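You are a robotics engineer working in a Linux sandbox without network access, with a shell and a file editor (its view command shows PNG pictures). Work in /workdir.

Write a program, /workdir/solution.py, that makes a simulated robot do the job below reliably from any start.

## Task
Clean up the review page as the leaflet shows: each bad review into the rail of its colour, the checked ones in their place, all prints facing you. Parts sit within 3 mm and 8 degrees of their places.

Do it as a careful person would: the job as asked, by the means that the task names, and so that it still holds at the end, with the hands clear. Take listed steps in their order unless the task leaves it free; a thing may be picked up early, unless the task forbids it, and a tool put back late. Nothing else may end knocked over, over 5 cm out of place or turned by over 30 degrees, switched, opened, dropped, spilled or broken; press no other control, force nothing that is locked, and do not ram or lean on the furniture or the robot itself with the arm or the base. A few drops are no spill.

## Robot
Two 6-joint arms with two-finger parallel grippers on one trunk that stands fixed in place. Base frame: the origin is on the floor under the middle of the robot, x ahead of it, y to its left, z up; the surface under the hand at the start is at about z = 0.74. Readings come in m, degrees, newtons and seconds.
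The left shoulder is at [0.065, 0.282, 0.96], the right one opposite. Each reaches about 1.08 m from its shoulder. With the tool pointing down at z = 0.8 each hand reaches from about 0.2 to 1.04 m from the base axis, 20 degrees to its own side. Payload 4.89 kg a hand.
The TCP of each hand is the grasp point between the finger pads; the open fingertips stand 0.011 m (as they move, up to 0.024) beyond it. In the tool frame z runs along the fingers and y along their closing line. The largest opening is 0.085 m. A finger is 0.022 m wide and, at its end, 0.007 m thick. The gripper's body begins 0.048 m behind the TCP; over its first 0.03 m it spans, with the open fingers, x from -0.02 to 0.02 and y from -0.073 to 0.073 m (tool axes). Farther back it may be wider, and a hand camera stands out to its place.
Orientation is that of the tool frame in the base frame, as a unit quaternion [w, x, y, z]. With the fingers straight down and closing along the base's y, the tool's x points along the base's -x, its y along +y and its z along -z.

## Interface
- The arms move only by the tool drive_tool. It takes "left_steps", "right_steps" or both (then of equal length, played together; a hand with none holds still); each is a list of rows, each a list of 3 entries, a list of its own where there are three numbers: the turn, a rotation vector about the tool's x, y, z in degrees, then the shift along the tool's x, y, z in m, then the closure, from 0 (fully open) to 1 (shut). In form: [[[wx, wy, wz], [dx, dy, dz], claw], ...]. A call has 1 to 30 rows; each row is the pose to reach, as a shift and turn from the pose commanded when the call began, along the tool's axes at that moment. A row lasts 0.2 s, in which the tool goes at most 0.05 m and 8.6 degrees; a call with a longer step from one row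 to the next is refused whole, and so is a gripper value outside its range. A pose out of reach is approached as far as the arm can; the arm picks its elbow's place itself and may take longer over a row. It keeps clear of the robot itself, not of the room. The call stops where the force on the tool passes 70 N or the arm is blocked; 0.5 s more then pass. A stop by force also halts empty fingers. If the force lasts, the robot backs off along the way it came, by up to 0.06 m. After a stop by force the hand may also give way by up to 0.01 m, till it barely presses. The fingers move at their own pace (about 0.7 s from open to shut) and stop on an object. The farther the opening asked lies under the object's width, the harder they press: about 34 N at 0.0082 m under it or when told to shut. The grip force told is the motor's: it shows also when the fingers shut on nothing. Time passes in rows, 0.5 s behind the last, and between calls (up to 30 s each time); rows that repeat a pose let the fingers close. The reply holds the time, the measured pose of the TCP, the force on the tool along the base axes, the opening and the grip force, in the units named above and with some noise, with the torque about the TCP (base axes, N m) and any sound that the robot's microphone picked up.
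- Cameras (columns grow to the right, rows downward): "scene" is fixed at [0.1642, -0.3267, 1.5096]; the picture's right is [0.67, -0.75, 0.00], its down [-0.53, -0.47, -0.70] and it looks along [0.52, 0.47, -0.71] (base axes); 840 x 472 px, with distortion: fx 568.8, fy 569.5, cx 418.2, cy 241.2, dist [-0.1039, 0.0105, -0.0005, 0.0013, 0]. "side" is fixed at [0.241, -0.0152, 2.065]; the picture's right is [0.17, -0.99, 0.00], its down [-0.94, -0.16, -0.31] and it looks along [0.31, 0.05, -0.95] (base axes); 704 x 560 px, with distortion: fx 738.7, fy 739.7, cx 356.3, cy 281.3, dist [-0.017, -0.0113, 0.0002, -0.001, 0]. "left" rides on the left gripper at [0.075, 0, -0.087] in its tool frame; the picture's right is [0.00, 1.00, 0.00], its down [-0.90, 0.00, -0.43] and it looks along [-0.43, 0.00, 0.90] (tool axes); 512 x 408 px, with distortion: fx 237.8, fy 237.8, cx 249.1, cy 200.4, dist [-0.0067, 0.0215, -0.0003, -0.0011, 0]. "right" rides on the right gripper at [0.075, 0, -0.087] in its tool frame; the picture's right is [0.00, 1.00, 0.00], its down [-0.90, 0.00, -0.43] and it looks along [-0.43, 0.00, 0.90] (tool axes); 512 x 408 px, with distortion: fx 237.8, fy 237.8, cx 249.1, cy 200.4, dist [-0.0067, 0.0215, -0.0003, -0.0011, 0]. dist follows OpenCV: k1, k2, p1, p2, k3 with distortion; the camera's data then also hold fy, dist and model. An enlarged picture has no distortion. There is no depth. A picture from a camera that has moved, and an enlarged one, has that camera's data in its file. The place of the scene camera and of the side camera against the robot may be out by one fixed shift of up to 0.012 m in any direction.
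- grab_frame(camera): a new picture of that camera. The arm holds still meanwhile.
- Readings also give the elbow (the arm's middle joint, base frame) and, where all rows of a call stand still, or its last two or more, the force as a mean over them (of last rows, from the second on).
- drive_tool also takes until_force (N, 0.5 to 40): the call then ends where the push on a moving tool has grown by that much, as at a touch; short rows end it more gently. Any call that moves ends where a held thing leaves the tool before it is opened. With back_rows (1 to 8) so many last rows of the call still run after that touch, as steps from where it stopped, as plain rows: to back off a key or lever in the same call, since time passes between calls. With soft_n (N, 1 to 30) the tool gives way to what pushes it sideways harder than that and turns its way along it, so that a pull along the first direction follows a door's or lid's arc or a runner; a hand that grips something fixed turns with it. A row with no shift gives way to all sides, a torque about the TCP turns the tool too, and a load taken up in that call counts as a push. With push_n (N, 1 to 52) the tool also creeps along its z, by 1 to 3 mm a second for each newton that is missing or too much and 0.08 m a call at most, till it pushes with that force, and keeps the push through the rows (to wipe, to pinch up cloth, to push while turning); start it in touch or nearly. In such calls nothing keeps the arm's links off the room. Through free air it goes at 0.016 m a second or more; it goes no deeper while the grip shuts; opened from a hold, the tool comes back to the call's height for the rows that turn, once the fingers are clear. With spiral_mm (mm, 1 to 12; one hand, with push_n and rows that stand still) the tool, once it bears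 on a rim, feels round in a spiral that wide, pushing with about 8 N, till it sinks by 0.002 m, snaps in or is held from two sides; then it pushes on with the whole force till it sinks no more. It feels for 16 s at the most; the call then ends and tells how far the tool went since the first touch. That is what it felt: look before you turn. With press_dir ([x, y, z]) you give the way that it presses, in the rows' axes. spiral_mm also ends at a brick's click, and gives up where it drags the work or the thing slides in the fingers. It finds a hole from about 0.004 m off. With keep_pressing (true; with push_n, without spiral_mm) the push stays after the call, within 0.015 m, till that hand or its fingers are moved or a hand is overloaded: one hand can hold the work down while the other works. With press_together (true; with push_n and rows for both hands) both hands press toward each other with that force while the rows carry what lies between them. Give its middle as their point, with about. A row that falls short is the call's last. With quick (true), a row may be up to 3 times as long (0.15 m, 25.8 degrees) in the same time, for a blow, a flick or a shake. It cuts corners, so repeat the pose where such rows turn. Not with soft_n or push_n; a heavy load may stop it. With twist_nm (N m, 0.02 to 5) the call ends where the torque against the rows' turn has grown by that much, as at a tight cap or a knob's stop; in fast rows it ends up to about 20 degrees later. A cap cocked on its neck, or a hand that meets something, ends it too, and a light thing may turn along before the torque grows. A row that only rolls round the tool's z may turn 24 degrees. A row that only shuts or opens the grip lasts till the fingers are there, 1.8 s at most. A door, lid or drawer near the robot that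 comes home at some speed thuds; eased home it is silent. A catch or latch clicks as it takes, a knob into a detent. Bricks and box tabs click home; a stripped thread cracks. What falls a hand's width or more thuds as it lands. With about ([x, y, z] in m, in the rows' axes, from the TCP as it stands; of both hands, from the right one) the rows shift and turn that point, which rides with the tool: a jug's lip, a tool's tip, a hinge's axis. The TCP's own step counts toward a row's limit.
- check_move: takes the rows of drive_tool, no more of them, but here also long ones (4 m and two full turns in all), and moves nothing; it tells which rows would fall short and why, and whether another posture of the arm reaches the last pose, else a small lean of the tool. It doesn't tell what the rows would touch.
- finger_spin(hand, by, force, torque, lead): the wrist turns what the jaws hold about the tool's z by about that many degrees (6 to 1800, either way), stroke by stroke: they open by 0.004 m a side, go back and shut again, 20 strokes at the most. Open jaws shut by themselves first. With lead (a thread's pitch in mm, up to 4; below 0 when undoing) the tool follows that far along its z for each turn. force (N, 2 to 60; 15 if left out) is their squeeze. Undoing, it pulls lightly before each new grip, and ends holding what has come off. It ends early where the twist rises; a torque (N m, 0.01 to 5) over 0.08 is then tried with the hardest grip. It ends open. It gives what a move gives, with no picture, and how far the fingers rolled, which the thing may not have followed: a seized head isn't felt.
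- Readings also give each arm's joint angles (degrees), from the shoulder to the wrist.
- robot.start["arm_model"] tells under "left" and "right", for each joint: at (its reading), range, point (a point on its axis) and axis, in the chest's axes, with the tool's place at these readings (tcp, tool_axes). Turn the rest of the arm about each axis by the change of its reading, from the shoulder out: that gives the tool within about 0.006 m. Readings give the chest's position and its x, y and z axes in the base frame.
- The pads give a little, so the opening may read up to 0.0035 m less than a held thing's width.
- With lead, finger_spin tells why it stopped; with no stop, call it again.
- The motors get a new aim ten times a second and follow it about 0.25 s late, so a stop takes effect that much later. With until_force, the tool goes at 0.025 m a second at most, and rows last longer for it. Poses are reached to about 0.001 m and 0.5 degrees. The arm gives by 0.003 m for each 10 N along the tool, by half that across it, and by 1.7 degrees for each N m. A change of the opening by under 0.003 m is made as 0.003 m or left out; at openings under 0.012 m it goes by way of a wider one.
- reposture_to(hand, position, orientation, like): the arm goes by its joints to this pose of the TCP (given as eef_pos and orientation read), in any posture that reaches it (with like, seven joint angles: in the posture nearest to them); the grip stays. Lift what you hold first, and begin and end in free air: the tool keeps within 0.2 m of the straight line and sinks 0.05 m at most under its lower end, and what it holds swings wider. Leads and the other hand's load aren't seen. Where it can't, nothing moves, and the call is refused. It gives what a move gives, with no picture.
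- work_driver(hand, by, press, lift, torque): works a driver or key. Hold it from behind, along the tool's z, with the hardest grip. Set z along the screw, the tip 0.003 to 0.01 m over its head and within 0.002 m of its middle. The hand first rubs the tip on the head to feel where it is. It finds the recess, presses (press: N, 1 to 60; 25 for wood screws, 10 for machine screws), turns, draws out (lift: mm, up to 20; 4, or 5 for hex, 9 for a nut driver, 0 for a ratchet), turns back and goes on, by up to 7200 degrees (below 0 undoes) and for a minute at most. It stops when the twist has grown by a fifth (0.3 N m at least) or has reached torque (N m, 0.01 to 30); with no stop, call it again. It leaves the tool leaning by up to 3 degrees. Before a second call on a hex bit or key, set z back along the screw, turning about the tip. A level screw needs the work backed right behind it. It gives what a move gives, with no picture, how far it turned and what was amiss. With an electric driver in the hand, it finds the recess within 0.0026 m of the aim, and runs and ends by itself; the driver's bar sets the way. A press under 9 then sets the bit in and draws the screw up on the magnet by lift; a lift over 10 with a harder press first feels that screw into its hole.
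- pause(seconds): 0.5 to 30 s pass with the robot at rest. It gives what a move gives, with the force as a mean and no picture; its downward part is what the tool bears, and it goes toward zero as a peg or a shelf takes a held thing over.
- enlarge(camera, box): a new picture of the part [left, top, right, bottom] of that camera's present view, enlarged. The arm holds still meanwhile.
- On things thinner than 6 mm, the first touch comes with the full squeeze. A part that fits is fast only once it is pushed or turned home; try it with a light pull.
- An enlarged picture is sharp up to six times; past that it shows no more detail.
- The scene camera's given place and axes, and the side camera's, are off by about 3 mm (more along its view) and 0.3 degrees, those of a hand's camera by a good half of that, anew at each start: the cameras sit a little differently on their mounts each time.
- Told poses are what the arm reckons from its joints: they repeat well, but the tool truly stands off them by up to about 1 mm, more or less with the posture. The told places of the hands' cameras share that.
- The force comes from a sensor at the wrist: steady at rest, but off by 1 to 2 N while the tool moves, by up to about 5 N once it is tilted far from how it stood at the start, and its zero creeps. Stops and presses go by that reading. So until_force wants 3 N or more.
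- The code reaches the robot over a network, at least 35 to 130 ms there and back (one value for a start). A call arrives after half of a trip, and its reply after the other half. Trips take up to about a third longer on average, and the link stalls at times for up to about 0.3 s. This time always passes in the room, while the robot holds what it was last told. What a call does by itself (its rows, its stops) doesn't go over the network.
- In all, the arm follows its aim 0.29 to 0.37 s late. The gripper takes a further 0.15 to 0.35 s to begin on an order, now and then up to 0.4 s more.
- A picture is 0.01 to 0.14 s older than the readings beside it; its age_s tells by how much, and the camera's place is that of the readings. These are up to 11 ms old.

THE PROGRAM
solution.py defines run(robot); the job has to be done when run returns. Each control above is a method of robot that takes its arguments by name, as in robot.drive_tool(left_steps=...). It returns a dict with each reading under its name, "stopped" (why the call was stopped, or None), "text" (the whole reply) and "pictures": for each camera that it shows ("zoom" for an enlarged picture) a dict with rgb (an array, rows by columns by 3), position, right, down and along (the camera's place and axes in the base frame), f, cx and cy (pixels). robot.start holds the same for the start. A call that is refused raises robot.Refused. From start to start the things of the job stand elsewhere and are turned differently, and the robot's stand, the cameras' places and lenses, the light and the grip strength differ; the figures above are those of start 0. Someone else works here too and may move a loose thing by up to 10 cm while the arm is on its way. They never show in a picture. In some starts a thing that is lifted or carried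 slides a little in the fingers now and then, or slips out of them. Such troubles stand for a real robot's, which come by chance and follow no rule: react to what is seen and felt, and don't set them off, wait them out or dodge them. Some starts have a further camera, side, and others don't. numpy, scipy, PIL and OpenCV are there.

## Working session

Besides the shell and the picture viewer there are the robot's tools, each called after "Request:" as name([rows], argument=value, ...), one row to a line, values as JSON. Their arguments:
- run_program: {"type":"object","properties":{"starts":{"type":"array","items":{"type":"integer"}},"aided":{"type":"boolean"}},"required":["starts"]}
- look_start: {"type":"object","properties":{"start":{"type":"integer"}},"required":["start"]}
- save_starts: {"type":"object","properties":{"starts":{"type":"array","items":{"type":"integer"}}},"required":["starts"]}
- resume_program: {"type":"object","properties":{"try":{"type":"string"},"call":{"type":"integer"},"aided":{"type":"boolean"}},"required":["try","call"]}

Start 0 reads:
time_s: 0.0
left_eef_pos: [0.5713, 0.3028, 1.0389]
left_orientation: [0.0, 0.0, 1.0, 0.0]
left_force: [0.0, 0.0, 0.0]
left_moment: [0.0, 0.0, 0.0]
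left_width: 0.0852
left_finger_force: 0.0
left_joint angles: [-1.9, 3.9, 0.0, 101.4, 105.3, 90.0, -2.0]
left_elbow: [0.089, 0.414, 1.384]
right_eef_pos: [0.5119, -0.2288, 1.1011]
right_orientation: [0.0, 0.0, 1.0, 0.0]
right_force: [0.0, 0.0, 0.0]
right_moment: [0.0, 0.0, 0.0]
right_width: 0.0852
right_finger_force: 0.0
right_joint angles: [7.1, -2.4, 0.0, 98.4, 96.0, 90.0, 7.1]
right_elbow: [0.042, -0.415, 1.3852]
chest position: [0.0001, 0.0001, 0.9599]
chest axes: [[1.0, 0.0, 0.0], [0.0, 1.0, 0.0], [0.0, 0.0, 1.0]]
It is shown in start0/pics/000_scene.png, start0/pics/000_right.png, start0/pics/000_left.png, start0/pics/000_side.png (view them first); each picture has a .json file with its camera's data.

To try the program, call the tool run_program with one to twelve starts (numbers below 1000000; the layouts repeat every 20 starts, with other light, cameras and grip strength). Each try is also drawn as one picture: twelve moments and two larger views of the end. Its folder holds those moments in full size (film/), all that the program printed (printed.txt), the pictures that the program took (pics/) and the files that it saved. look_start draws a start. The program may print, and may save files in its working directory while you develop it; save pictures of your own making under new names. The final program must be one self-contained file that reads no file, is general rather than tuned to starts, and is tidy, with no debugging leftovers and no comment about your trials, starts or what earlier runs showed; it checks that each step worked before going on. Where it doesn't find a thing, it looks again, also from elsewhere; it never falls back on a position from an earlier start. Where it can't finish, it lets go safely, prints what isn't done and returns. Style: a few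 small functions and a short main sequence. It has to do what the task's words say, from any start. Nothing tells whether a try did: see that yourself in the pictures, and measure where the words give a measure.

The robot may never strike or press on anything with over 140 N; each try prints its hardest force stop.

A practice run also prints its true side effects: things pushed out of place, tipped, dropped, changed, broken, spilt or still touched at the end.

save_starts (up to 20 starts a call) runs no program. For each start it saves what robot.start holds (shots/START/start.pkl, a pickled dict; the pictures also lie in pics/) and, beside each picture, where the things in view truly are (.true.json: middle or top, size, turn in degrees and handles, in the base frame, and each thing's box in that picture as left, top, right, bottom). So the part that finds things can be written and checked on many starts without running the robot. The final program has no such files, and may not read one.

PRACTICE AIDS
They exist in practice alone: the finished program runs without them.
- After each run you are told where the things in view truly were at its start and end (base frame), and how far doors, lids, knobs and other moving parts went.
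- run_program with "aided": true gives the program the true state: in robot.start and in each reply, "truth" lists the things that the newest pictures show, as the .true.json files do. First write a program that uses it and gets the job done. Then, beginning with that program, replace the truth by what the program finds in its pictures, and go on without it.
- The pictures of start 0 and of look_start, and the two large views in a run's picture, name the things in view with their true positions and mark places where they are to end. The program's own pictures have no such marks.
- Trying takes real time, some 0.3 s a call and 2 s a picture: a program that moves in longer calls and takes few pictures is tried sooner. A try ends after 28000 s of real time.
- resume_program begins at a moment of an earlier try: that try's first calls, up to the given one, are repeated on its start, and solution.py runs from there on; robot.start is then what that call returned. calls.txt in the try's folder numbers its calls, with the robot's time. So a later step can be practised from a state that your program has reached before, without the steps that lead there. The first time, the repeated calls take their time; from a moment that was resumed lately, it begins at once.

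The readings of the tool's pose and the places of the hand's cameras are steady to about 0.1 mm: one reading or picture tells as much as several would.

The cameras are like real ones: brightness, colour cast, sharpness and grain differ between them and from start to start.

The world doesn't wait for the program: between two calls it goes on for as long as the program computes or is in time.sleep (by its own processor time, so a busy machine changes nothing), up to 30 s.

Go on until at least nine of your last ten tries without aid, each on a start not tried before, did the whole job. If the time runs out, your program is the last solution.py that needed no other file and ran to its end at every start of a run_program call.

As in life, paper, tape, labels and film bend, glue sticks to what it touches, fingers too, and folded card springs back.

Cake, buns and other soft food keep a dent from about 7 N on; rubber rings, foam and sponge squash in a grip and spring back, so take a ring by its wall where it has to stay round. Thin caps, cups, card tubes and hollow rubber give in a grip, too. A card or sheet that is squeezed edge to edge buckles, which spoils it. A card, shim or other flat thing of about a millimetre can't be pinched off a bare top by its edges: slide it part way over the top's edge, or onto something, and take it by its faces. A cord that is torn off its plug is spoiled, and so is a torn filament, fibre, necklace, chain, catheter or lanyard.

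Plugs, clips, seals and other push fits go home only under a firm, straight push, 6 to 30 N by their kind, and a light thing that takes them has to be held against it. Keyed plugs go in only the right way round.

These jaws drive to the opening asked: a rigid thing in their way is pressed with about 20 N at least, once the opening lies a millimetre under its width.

```bash
cd /workdir; ls -laR . | head -50; cat start0/pics/*.json; nproc; free -g
```

```text
.:
total 16
drwxr-xr-x  4 agent agent 4096 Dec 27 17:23 .
drwxr-xr-x 22 root  root  4096 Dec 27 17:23 ..
drwxr-xr-x  2 agent agent 4096 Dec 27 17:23 pics
drwxr-xr-x  3 agent agent 4096 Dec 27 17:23 start0

./pics:
total 8
drwxr-xr-x 2 agent agent 4096 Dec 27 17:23 .
drwxr-xr-x 4 agent agent 4096 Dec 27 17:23 ..

./start0:
total 12
drwxr-xr-x 3 agent agent 4096 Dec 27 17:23 .
drwxr-xr-x 4 agent agent 4096 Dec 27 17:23 ..
drwxr-xr-x 2 agent agent 4096 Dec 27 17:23 pics

./start0/pics:
total 1764
drwxr-xr-x 2 agent agent   4096 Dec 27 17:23 .
drwxr-xr-x 3 agent agent   4096 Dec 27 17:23 ..
-rw-r--r-- 1 agent agent    277 Jan  1  1970 000_left.json
-rw-r--r-- 1 agent agent 335655 Jan  1  1970 000_left.png
-rw-r--r-- 1 agent agent    277 Jan  1  1970 000_right.json
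-rw-r--r-- 1 agent agent 320059 Jan  1  1970 000_right.png
-rw-r--r-- 1 agent agent    277 Jan  1  1970 000_scene.json
-rw-r--r-- 1 agent agent 599853 Jan  1  1970 000_scene.png
-rw-r--r-- 1 agent agent    274 Jan  1  1970 000_side.json
-rw-r--r-- 1 agent agent 518631 Jan  1  1970 000_side.png
{"position": [0.4963, 0.3026, 1.1256], "right": [0.0019, 1.0, -0.0007], "down": [0.9022, -0.0014, 0.4312], "along": [0.4312, -0.0015, -0.9022], "f": 237.8, "cx": 249.1, "cy": 200.4, "fy": 237.8, "dist": [-0.0067, 0.0215, -0.0003, -0.0011, 0], "model": "radial", "age_s": 0.038}{"position": [0.4373, -0.2295, 1.1888], "right": [0.0015, 1.0, -0.0008], "down": [0.9028, -0.001, 0.4298], "along": [0.4298, -0.0014, -0.9028], "f": 237.8, "cx": 249.1, "cy": 200.4, "fy": 237.8, "dist": [-0.0067, 0.0215, -0.0003, -0.0011, 0], "model": "radial", "age_s": 0.045}{"position": [0.1642, -0.3267, 1.5096], "right": [0.6652, -0.7466, 0.0], "down": [-0.5316, -0.4736, -0.7022], "along": [0.5243, 0.4671, -0.712], "f": 568.8, "cx": 418.2, "cy": 241.2, "fy": 569.5, "dist": [-0.1039, 0.0105, -0.0005, 0.0013, 0], "model": "radial", "age_s": 0.091}{"position": [0.241, -0.0152, 2.065], "right": [0.1713, -0.9852, 0.0], "down": [-0.9364, -0.1628, -0.311], "along": [0.3064, 0.0533, -0.9504], "f": 738.7, "cx": 356.3, "cy": 281.3, "fy": 739.7, "dist": [-0.017, -0.0113, 0.0002, -0.001, 0], "model": "radial", "age_s": 0.051}2
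               total        used        free      shared  buff/cache   available
Mem:               3           0           3           0           0           3
Swap:              0           0           0
```

View /workdir/start0/pics/000_scene.png

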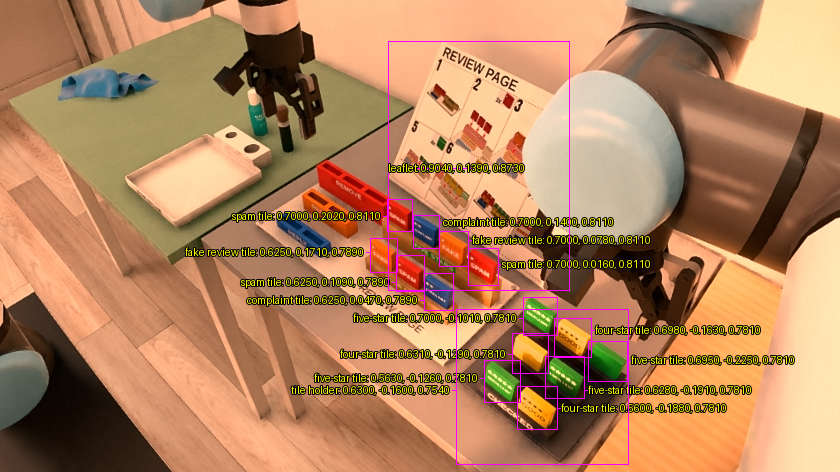

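View /workdir/start0/pics/000_right.png

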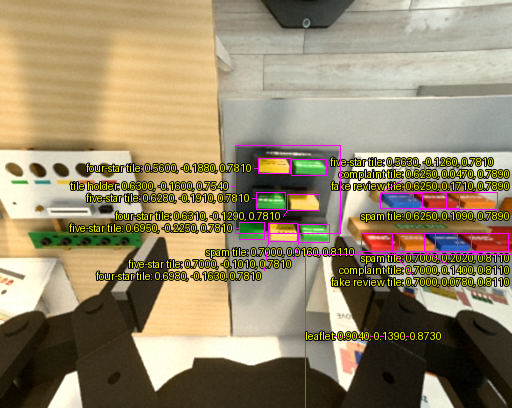

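View /workdir/start0/pics/000_left.png

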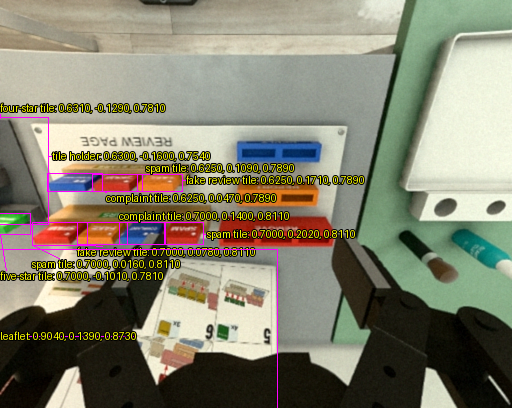

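View /workdir/start0/pics/000_side.png

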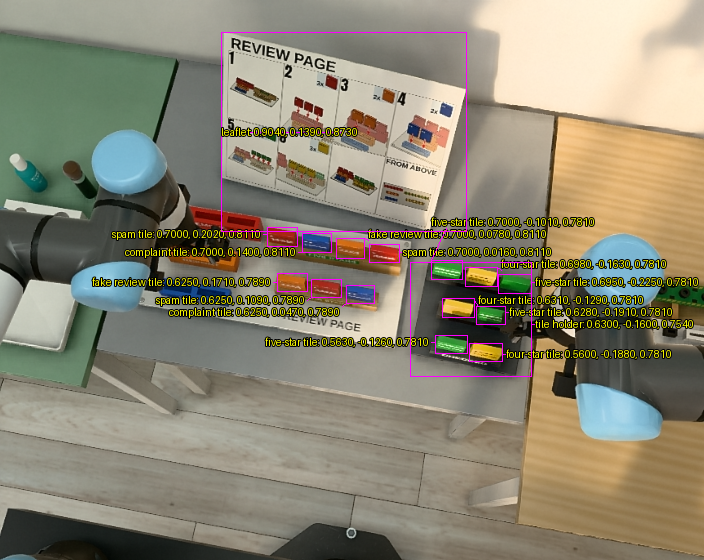

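Request:
save_starts(starts=[0,1,2,3,4,5,6,7,8,9,10,11,12,13,14,15,16,17,18,19])

```text
shots/0: start.pkl, pics/000_scene.true.json, pics/000_right.true.json, pics/000_left.true.json, pics/000_side.true.json
shots/1: start.pkl, pics/000_scene.true.json, pics/000_right.true.json, pics/000_left.true.json, pics/000_side.true.json
shots/2: start.pkl, pics/000_scene.true.json, pics/000_right.true.json, pics/000_left.true.json, pics/000_side.true.json
shots/3: start.pkl, pics/000_scene.true.json, pics/000_right.true.json, pics/000_left.true.json, pics/000_side.true.json
shots/4: start.pkl, pics/000_scene.true.json, pics/000_right.true.json, pics/000_left.true.json, pics/000_side.true.json
shots/5: start.pkl, pics/000_scene.true.json, pics/000_right.true.json, pics/000_left.true.json, pics/000_side.true.json
shots/6: start.pkl, pics/000_scene.true.json, pics/000_right.true.json, pics/000_left.true.json, pics/000_side.true.json
shots/7: start.pkl, pics/000_scene.true.json, pics/000_right.true.json, pics/000_left.true.json, pics/000_side.true.json
shots/8: start.pkl, pics/000_scene.true.json, pics/000_right.true.json, pics/000_left.true.json, pics/000_side.true.json
shots/9: start.pkl, pics/000_scene.true.json, pics/000_right.true.json, pics/000_left.true.json, pics/000_side.true.json
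shots/10: start.pkl, pics/000_scene.true.json, pics/000_right.true.json, pics/000_left.true.json, pics/000_side.true.json
shots/11: start.pkl, pics/000_scene.true.json, pics/000_right.true.json, pics/000_left.true.json, pics/000_side.true.json
shots/12: start.pkl, pics/000_scene.true.json, pics/000_right.true.json, pics/000_left.true.json, pics/000_side.true.json
shots/13: start.pkl, pics/000_scene.true.json, pics/000_right.true.json, pics/000_left.true.json, pics/000_side.true.json
shots/14: start.pkl, pics/000_scene.true.json, pics/000_right.true.json, pics/000_left.true.json, pics/000_side.true.json
shots/15: start.pkl, pics/000_scene.true.json, pics/000_right.true.json, pics/000_left.true.json, pics/000_side.true.json
shots/16: start.pkl, pics/000_scene.true.json, pics/000_right.true.json, pics/000_left.true.json, pics/000_side.true.json
shots/17: start.pkl, pics/000_scene.true.json, pics/000_right.true.json, pics/000_left.true.json, pics/000_side.true.json
shots/18: start.pkl, pics/000_scene.true.json, pics/000_right.true.json, pics/000_left.true.json, pics/000_side.true.json
shots/19: start.pkl, pics/000_scene.true.json, pics/000_right.true.json, pics/000_left.true.json, pics/000_side.true.json
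```

Request:
look_start(start=1)

```text
time_s: 0.0
left_eef_pos: [0.515, 0.221, 1.108]
left_orientation: [0.0, 0.0, 1.0, 0.0]
left_force: [0.0, 0.0, 0.0]
left_moment: [0.0, 0.0, 0.0]
left_width: 0.0851
left_finger_force: 0.1
left_joint angles: [8.0, -1.7, 0.0, 96.7, 95.1, 90.0, 8.0]
left_elbow: [0.047, 0.415, 1.385]
right_eef_pos: [0.5318, -0.1771, 1.0876]
right_orientation: [0.0, 0.0, 1.0, 0.0]
right_force: [0.0, 0.0, 0.0]
right_moment: [0.0, 0.0, 0.0]
right_width: 0.0851
right_finger_force: 0.1
right_joint angles: [12.6, 3.4, 0.0, 94.6, 98.0, 90.0, 12.6]
right_elbow: [0.0829, -0.408, 1.384]
chest position: [-0.0001, -0.0001, 0.96]
chest axes: [[1.0, 0.0, 0.0], [0.0, 1.0, 0.0], [0.0, 0.0, 1.0]]
pictures: runs/002_start1/pics/000_scene.png, runs/002_start1/pics/000_right.png, runs/002_start1/pics/000_left.png, runs/002_start1/pics/000_side.png
```

```bash
cd /workdir; ls shots/0 shots/0/pics; cat shots/0/pics/000_side.true.json; echo; python3 -c "
import pickle
s=pickle.load(open('shots/0/start.pkl','rb'))
for k,v in s.items():
    if k=='pictures':
        for c,p in v.items(): print(c,{a:(b if a!='rgb' else b.shape) for a,b in p.items()})
    else: print(k,repr(v))
"; python3 -V; python3 -c "import cv2,scipy,numpy;print(cv2.__version__,scipy.__version__,numpy.__version__)"; pip list 2>/dev/null
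```

```text
shots/0:
pics
start.pkl

shots/0/pics:
000_left.json
000_left.png
000_left.true.json
000_right.json
000_right.png
000_right.true.json
000_scene.json
000_scene.png
000_scene.true.json
000_side.json
000_side.png
000_side.true.json
{"time_s": 0.0, "things": [{"name": "fake review tile", "centre": [0.625, 0.171, 0.789], "size": [0.05, 0.012, 0.058], "yaw": -90.0, "tilt": 0, "foot_top_z": [0.76, 0.818], "box": [277, 273, 307, 291]}, {"name": "spam tile", "centre": [0.625, 0.109, 0.789], "size": [0.05, 0.012, 0.058], "yaw": -90.0, "tilt": 0, "foot_top_z": [0.76, 0.818], "box": [311, 279, 341, 297]}, {"name": "complaint tile", "centre": [0.625, 0.047, 0.789], "size": [0.05, 0.012, 0.058], "yaw": -90.0, "tilt": 0, "foot_top_z": [0.76, 0.818], "box": [346, 285, 374, 303]}, {"name": "spam tile", "centre": [0.7, 0.202, 0.811], "size": [0.05, 0.012, 0.058], "yaw": -90.0, "tilt": 0, "foot_top_z": [0.782, 0.84], "box": [267, 227, 297, 246]}, {"name": "complaint tile", "centre": [0.7, 0.14, 0.811], "size": [0.05, 0.012, 0.058], "yaw": -90.0, "tilt": 0, "foot_top_z": [0.782, 0.84], "box": [302, 233, 331, 252]}, {"name": "fake review tile", "centre": [0.7, 0.078, 0.811], "size": [0.05, 0.012, 0.058], "yaw": -90.0, "tilt": 0, "foot_top_z": [0.782, 0.84], "box": [336, 238, 364, 258]}, {"name": "spam tile", "centre": [0.7, 0.016, 0.811], "size": [0.05, 0.012, 0.058], "yaw": -90.0, "tilt": 0, "foot_top_z": [0.782, 0.84], "box": [369, 244, 399, 262]}, {"name": "five-star tile", "centre": [0.563, -0.126, 0.781], "size": [0.05, 0.012, 0.058], "yaw": -93.0, "tilt": 0, "foot_top_z": [0.752, 0.81], "box": [435, 335, 467, 353]}, {"name": "four-star tile", "centre": [0.56, -0.188, 0.781], "size": [0.05, 0.012, 0.058], "yaw": -93.0, "tilt": 0, "foot_top_z": [0.752, 0.81], "box": [469, 343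, 502, 361]}, {"name": "four-star tile", "centre": [0.631, -0.129, 0.781], "size": [0.05, 0.012, 0.058], "yaw": 87.0, "tilt": 0, "foot_top_z": [0.752, 0.81], "box": [442, 298, 474, 317]}, {"name": "five-star tile", "centre": [0.628, -0.191, 0.781], "size": [0.05, 0.012, 0.058], "yaw": -93.0, "tilt": 0, "foot_top_z": [0.752, 0.81], "box": [476, 306, 505, 324]}, {"name": "five-star tile", "centre": [0.7, -0.101, 0.781], "size": [0.05, 0.012, 0.058], "yaw": -93.0, "tilt": 0, "foot_top_z": [0.752, 0.81], "box": [431, 260, 462, 279]}, {"name": "four-star tile", "centre": [0.698, -0.163, 0.781], "size": [0.05, 0.012, 0.058], "yaw": -93.0, "tilt": 0, "foot_top_z": [0.752, 0.81], "box": [465, 267, 497, 286]}, {"name": "five-star tile", "centre": [0.695, -0.225, 0.781], "size": [0.05, 0.012, 0.058], "yaw": 87.0, "tilt": 0, "foot_top_z": [0.752, 0.81], "box": [498, 274, 531, 293]}, {"name": "tile holder", "centre": [0.63, -0.16, 0.754], "size": [0.194, 0.18, 0.028], "yaw": -93.0, "tilt": 0, "foot_top_z": [0.74, 0.768], "box": [410, 262, 531, 376]}, {"name": "leaflet", "centre": [0.904, 0.139, 0.873], "size": [0.42, 0.193, 0.265], "yaw": -96.0, "tilt": 0, "foot_top_z": [0.74, 1.005], "box": [221, 32, 466, 231]}]}
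stopped None
text 'time_s: 0.0\nleft_eef_pos: [0.5713, 0.3028, 1.0389]\nleft_orientation: [0.0, 0.0, 1.0, 0.0]\nleft_force: [0.0, 0.0, 0.0]\nleft_moment: [0.0, 0.0, 0.0]\nleft_width: 0.0852\nleft_finger_force: 0.0\nleft_joint angles: [-1.9, 3.9, 0.0, 101.4, 105.3, 90.0, -2.0]\nleft_elbow: [0.089, 0.414, 1.384]\nright_eef_pos: [0.5119, -0.2288, 1.1011]\nright_orientation: [0.0, 0.0, 1.0, 0.0]\nright_force: [0.0, 0.0, 0.0]\nright_moment: [0.0, 0.0, 0.0]\nright_width: 0.0852\nright_finger_force: 0.0\nright_joint angles: [7.1, -2.4, 0.0, 98.4, 96.0, 90.0, 7.1]\nright_elbow: [0.042, -0.415, 1.3852]\nchest position: [0.0001, 0.0001, 0.9599]\nchest axes: [[1.0, 0.0, 0.0], [0.0, 1.0, 0.0], [0.0, 0.0, 1.0]]'
time_s 0.0
left_eef_pos [0.5713, 0.3028, 1.0389]
left_orientation [0.0, 0.0, 1.0, 0.0]
left_force [0.0, 0.0, 0.0]
left_moment [0.0, 0.0, 0.0]
left_width 0.0852
left_finger_force 0.0
left_joint angles [-1.9, 3.9, 0.0, 101.4, 105.3, 90.0, -2.0]
left_elbow [0.089, 0.414, 1.384]
right_eef_pos [0.5119, -0.2288, 1.1011]
right_orientation [0.0, 0.0, 1.0, 0.0]
right_force [0.0, 0.0, 0.0]
right_moment [0.0, 0.0, 0.0]
right_width 0.0852
right_finger_force 0.0
right_joint angles [7.1, -2.4, 0.0, 98.4, 96.0, 90.0, 7.1]
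right_elbow [0.042, -0.415, 1.3852]
chest position [0.0001, 0.0001, 0.9599]
chest axes [[1.0, 0.0, 0.0], [0.0, 1.0, 0.0], [0.0, 0.0, 1.0]]
scene {'position': array([ 0.1642, -0.3267,  1.5096]), 'right': array([ 0.6652, -0.7466,  0.    ]), 'down': array([-0.5316, -0.4736, -0.7022]), 'along': array([ 0.5243,  0.4671, -0.712 ]), 'f': 568.8, 'cx': 418.2, 'cy': 241.2, 'fy': 569.5, 'dist': array([-0.1039,  0.0105, -0.0005,  0.0013,  0.    ]), 'model': 'radial', 'age_s': 0.091, 'rgb': (472, 840, 3)}
right {'position': array([ 0.4373, -0.2295,  1.1888]), 'right': array([ 1.5e-03,  1.0e+00, -8.0e-04]), 'down': array([ 0.9028, -0.001 ,  0.4298]), 'along': array([ 0.4298, -0.0014, -0.9028]), 'f': 237.8, 'cx': 249.1, 'cy': 200.4, 'fy': 237.8, 'dist': array([-0.0067,  0.0215, -0.0003, -0.0011,  0.    ]), 'model': 'radial', 'age_s': 0.045, 'rgb': (408, 512, 3)}
left {'position': array([0.4963, 0.3026, 1.1256]), 'right': array([ 1.9e-03,  1.0e+00, -7.0e-04]), 'down': array([ 0.9022, -0.0014,  0.4312]), 'along': array([ 0.4312, -0.0015, -0.9022]), 'f': 237.8, 'cx': 249.1, 'cy': 200.4, 'fy': 237.8, 'dist': array([-0.0067,  0.0215, -0.0003, -0.0011,  0.    ]), 'model': 'radial', 'age_s': 0.038, 'rgb': (408, 512, 3)}
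side {'position': array([ 0.241 , -0.0152,  2.065 ]), 'right': array([ 0.1713, -0.9852,  0.    ]), 'down': array([-0.9364, -0.1628, -0.311 ]), 'along': array([ 0.3064,  0.0533, -0.9504]), 'f': 738.7, 'cx': 356.3, 'cy': 281.3, 'fy': 739.7, 'dist': array([-0.017 , -0.0113,  0.0002, -0.001 ,  0.    ]), 'model': 'radial', 'age_s': 0.051, 'rgb': (560, 704, 3)}
arm_model {'left': {'at': [-1.92, 3.88, 0.0, 101.38, 105.29, 89.97, -1.95], 'range': [[-170.0, 170.0], [-95.0, 112.0], [0.0, 0.0], [2.0, 164.0], [-66.0, 273.0], [-170.0, 170.0], [-175.0, 175.0]], 'point': [[0.06, 0.42, 0.0], [0.0646, 0.2821, 0.0], [0.0646, 0.2821, 0.0], [0.089, 0.414, 0.424], [0.4669, 0.4266, 0.3209], [0.4712, 0.2997, 0.3209], [0.5712, 0.303, 0.2209]], 'axis': [[0.0, 0.0, -1.0], [-0.0335, 0.9994, 0.0], [0.0, 0.0, 0.0], [-0.0335, 0.9994, 0.0], [0.0335, -0.9994, 0.0], [0.9994, 0.0335, 0.0006], [-0.0006, 0.0005, 1.0]], 'slides': [False, False, False, False, False, False, False], 'tcp': [0.5713, 0.3029, 0.0789], 'tool_axes': [[-1.0, 0.0006, -0.0006], [0.0006, 1.0, -0.0005], [0.0006, -0.0005, -1.0]]}, 'right': {'at': [7.08, -2.39, 0.0, 98.45, 96.01, 90.01, 7.08], 'range': [[-170.0, 170.0], [-95.0, 112.0], [0.0, 0.0], [2.0, 164.0], [-66.0, 273.0], [-170.0, 170.0], [-175.0, 175.0]], 'point': [[0.06, -0.42, 0.0], [0.043, -0.2831, 0.0], [0.043, -0.2831, 0.0], [0.0416, -0.4152, 0.4246], [0.4284, -0.3672, 0.3833], [0.4127, -0.2412, 0.3833], [0.5119, -0.2289, 0.2832]], 'axis': [[0.0, 0.0, 1.0], [-0.1232, 0.9924, 0.0], [0.0, 0.0, 0.0], [-0.1232, 0.9924, 0.0], [0.1232, -0.9924, 0.0], [-0.9924, -0.1232, 0.0009], [-0.0008, -0.0002, -1.0]], 'slides': [False, False, False, False, False, False, False], 'tcp': [0.5118, -0.2289, 0.1411], 'tool_axes': [[-1.0, 0.0, 0.0008], [0.0, 1.0, -0.0002], [-0.0008, -0.0002, -1.0]]}}
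Python 3.13.15
4.12.0 1.16.1 2.3.5
```

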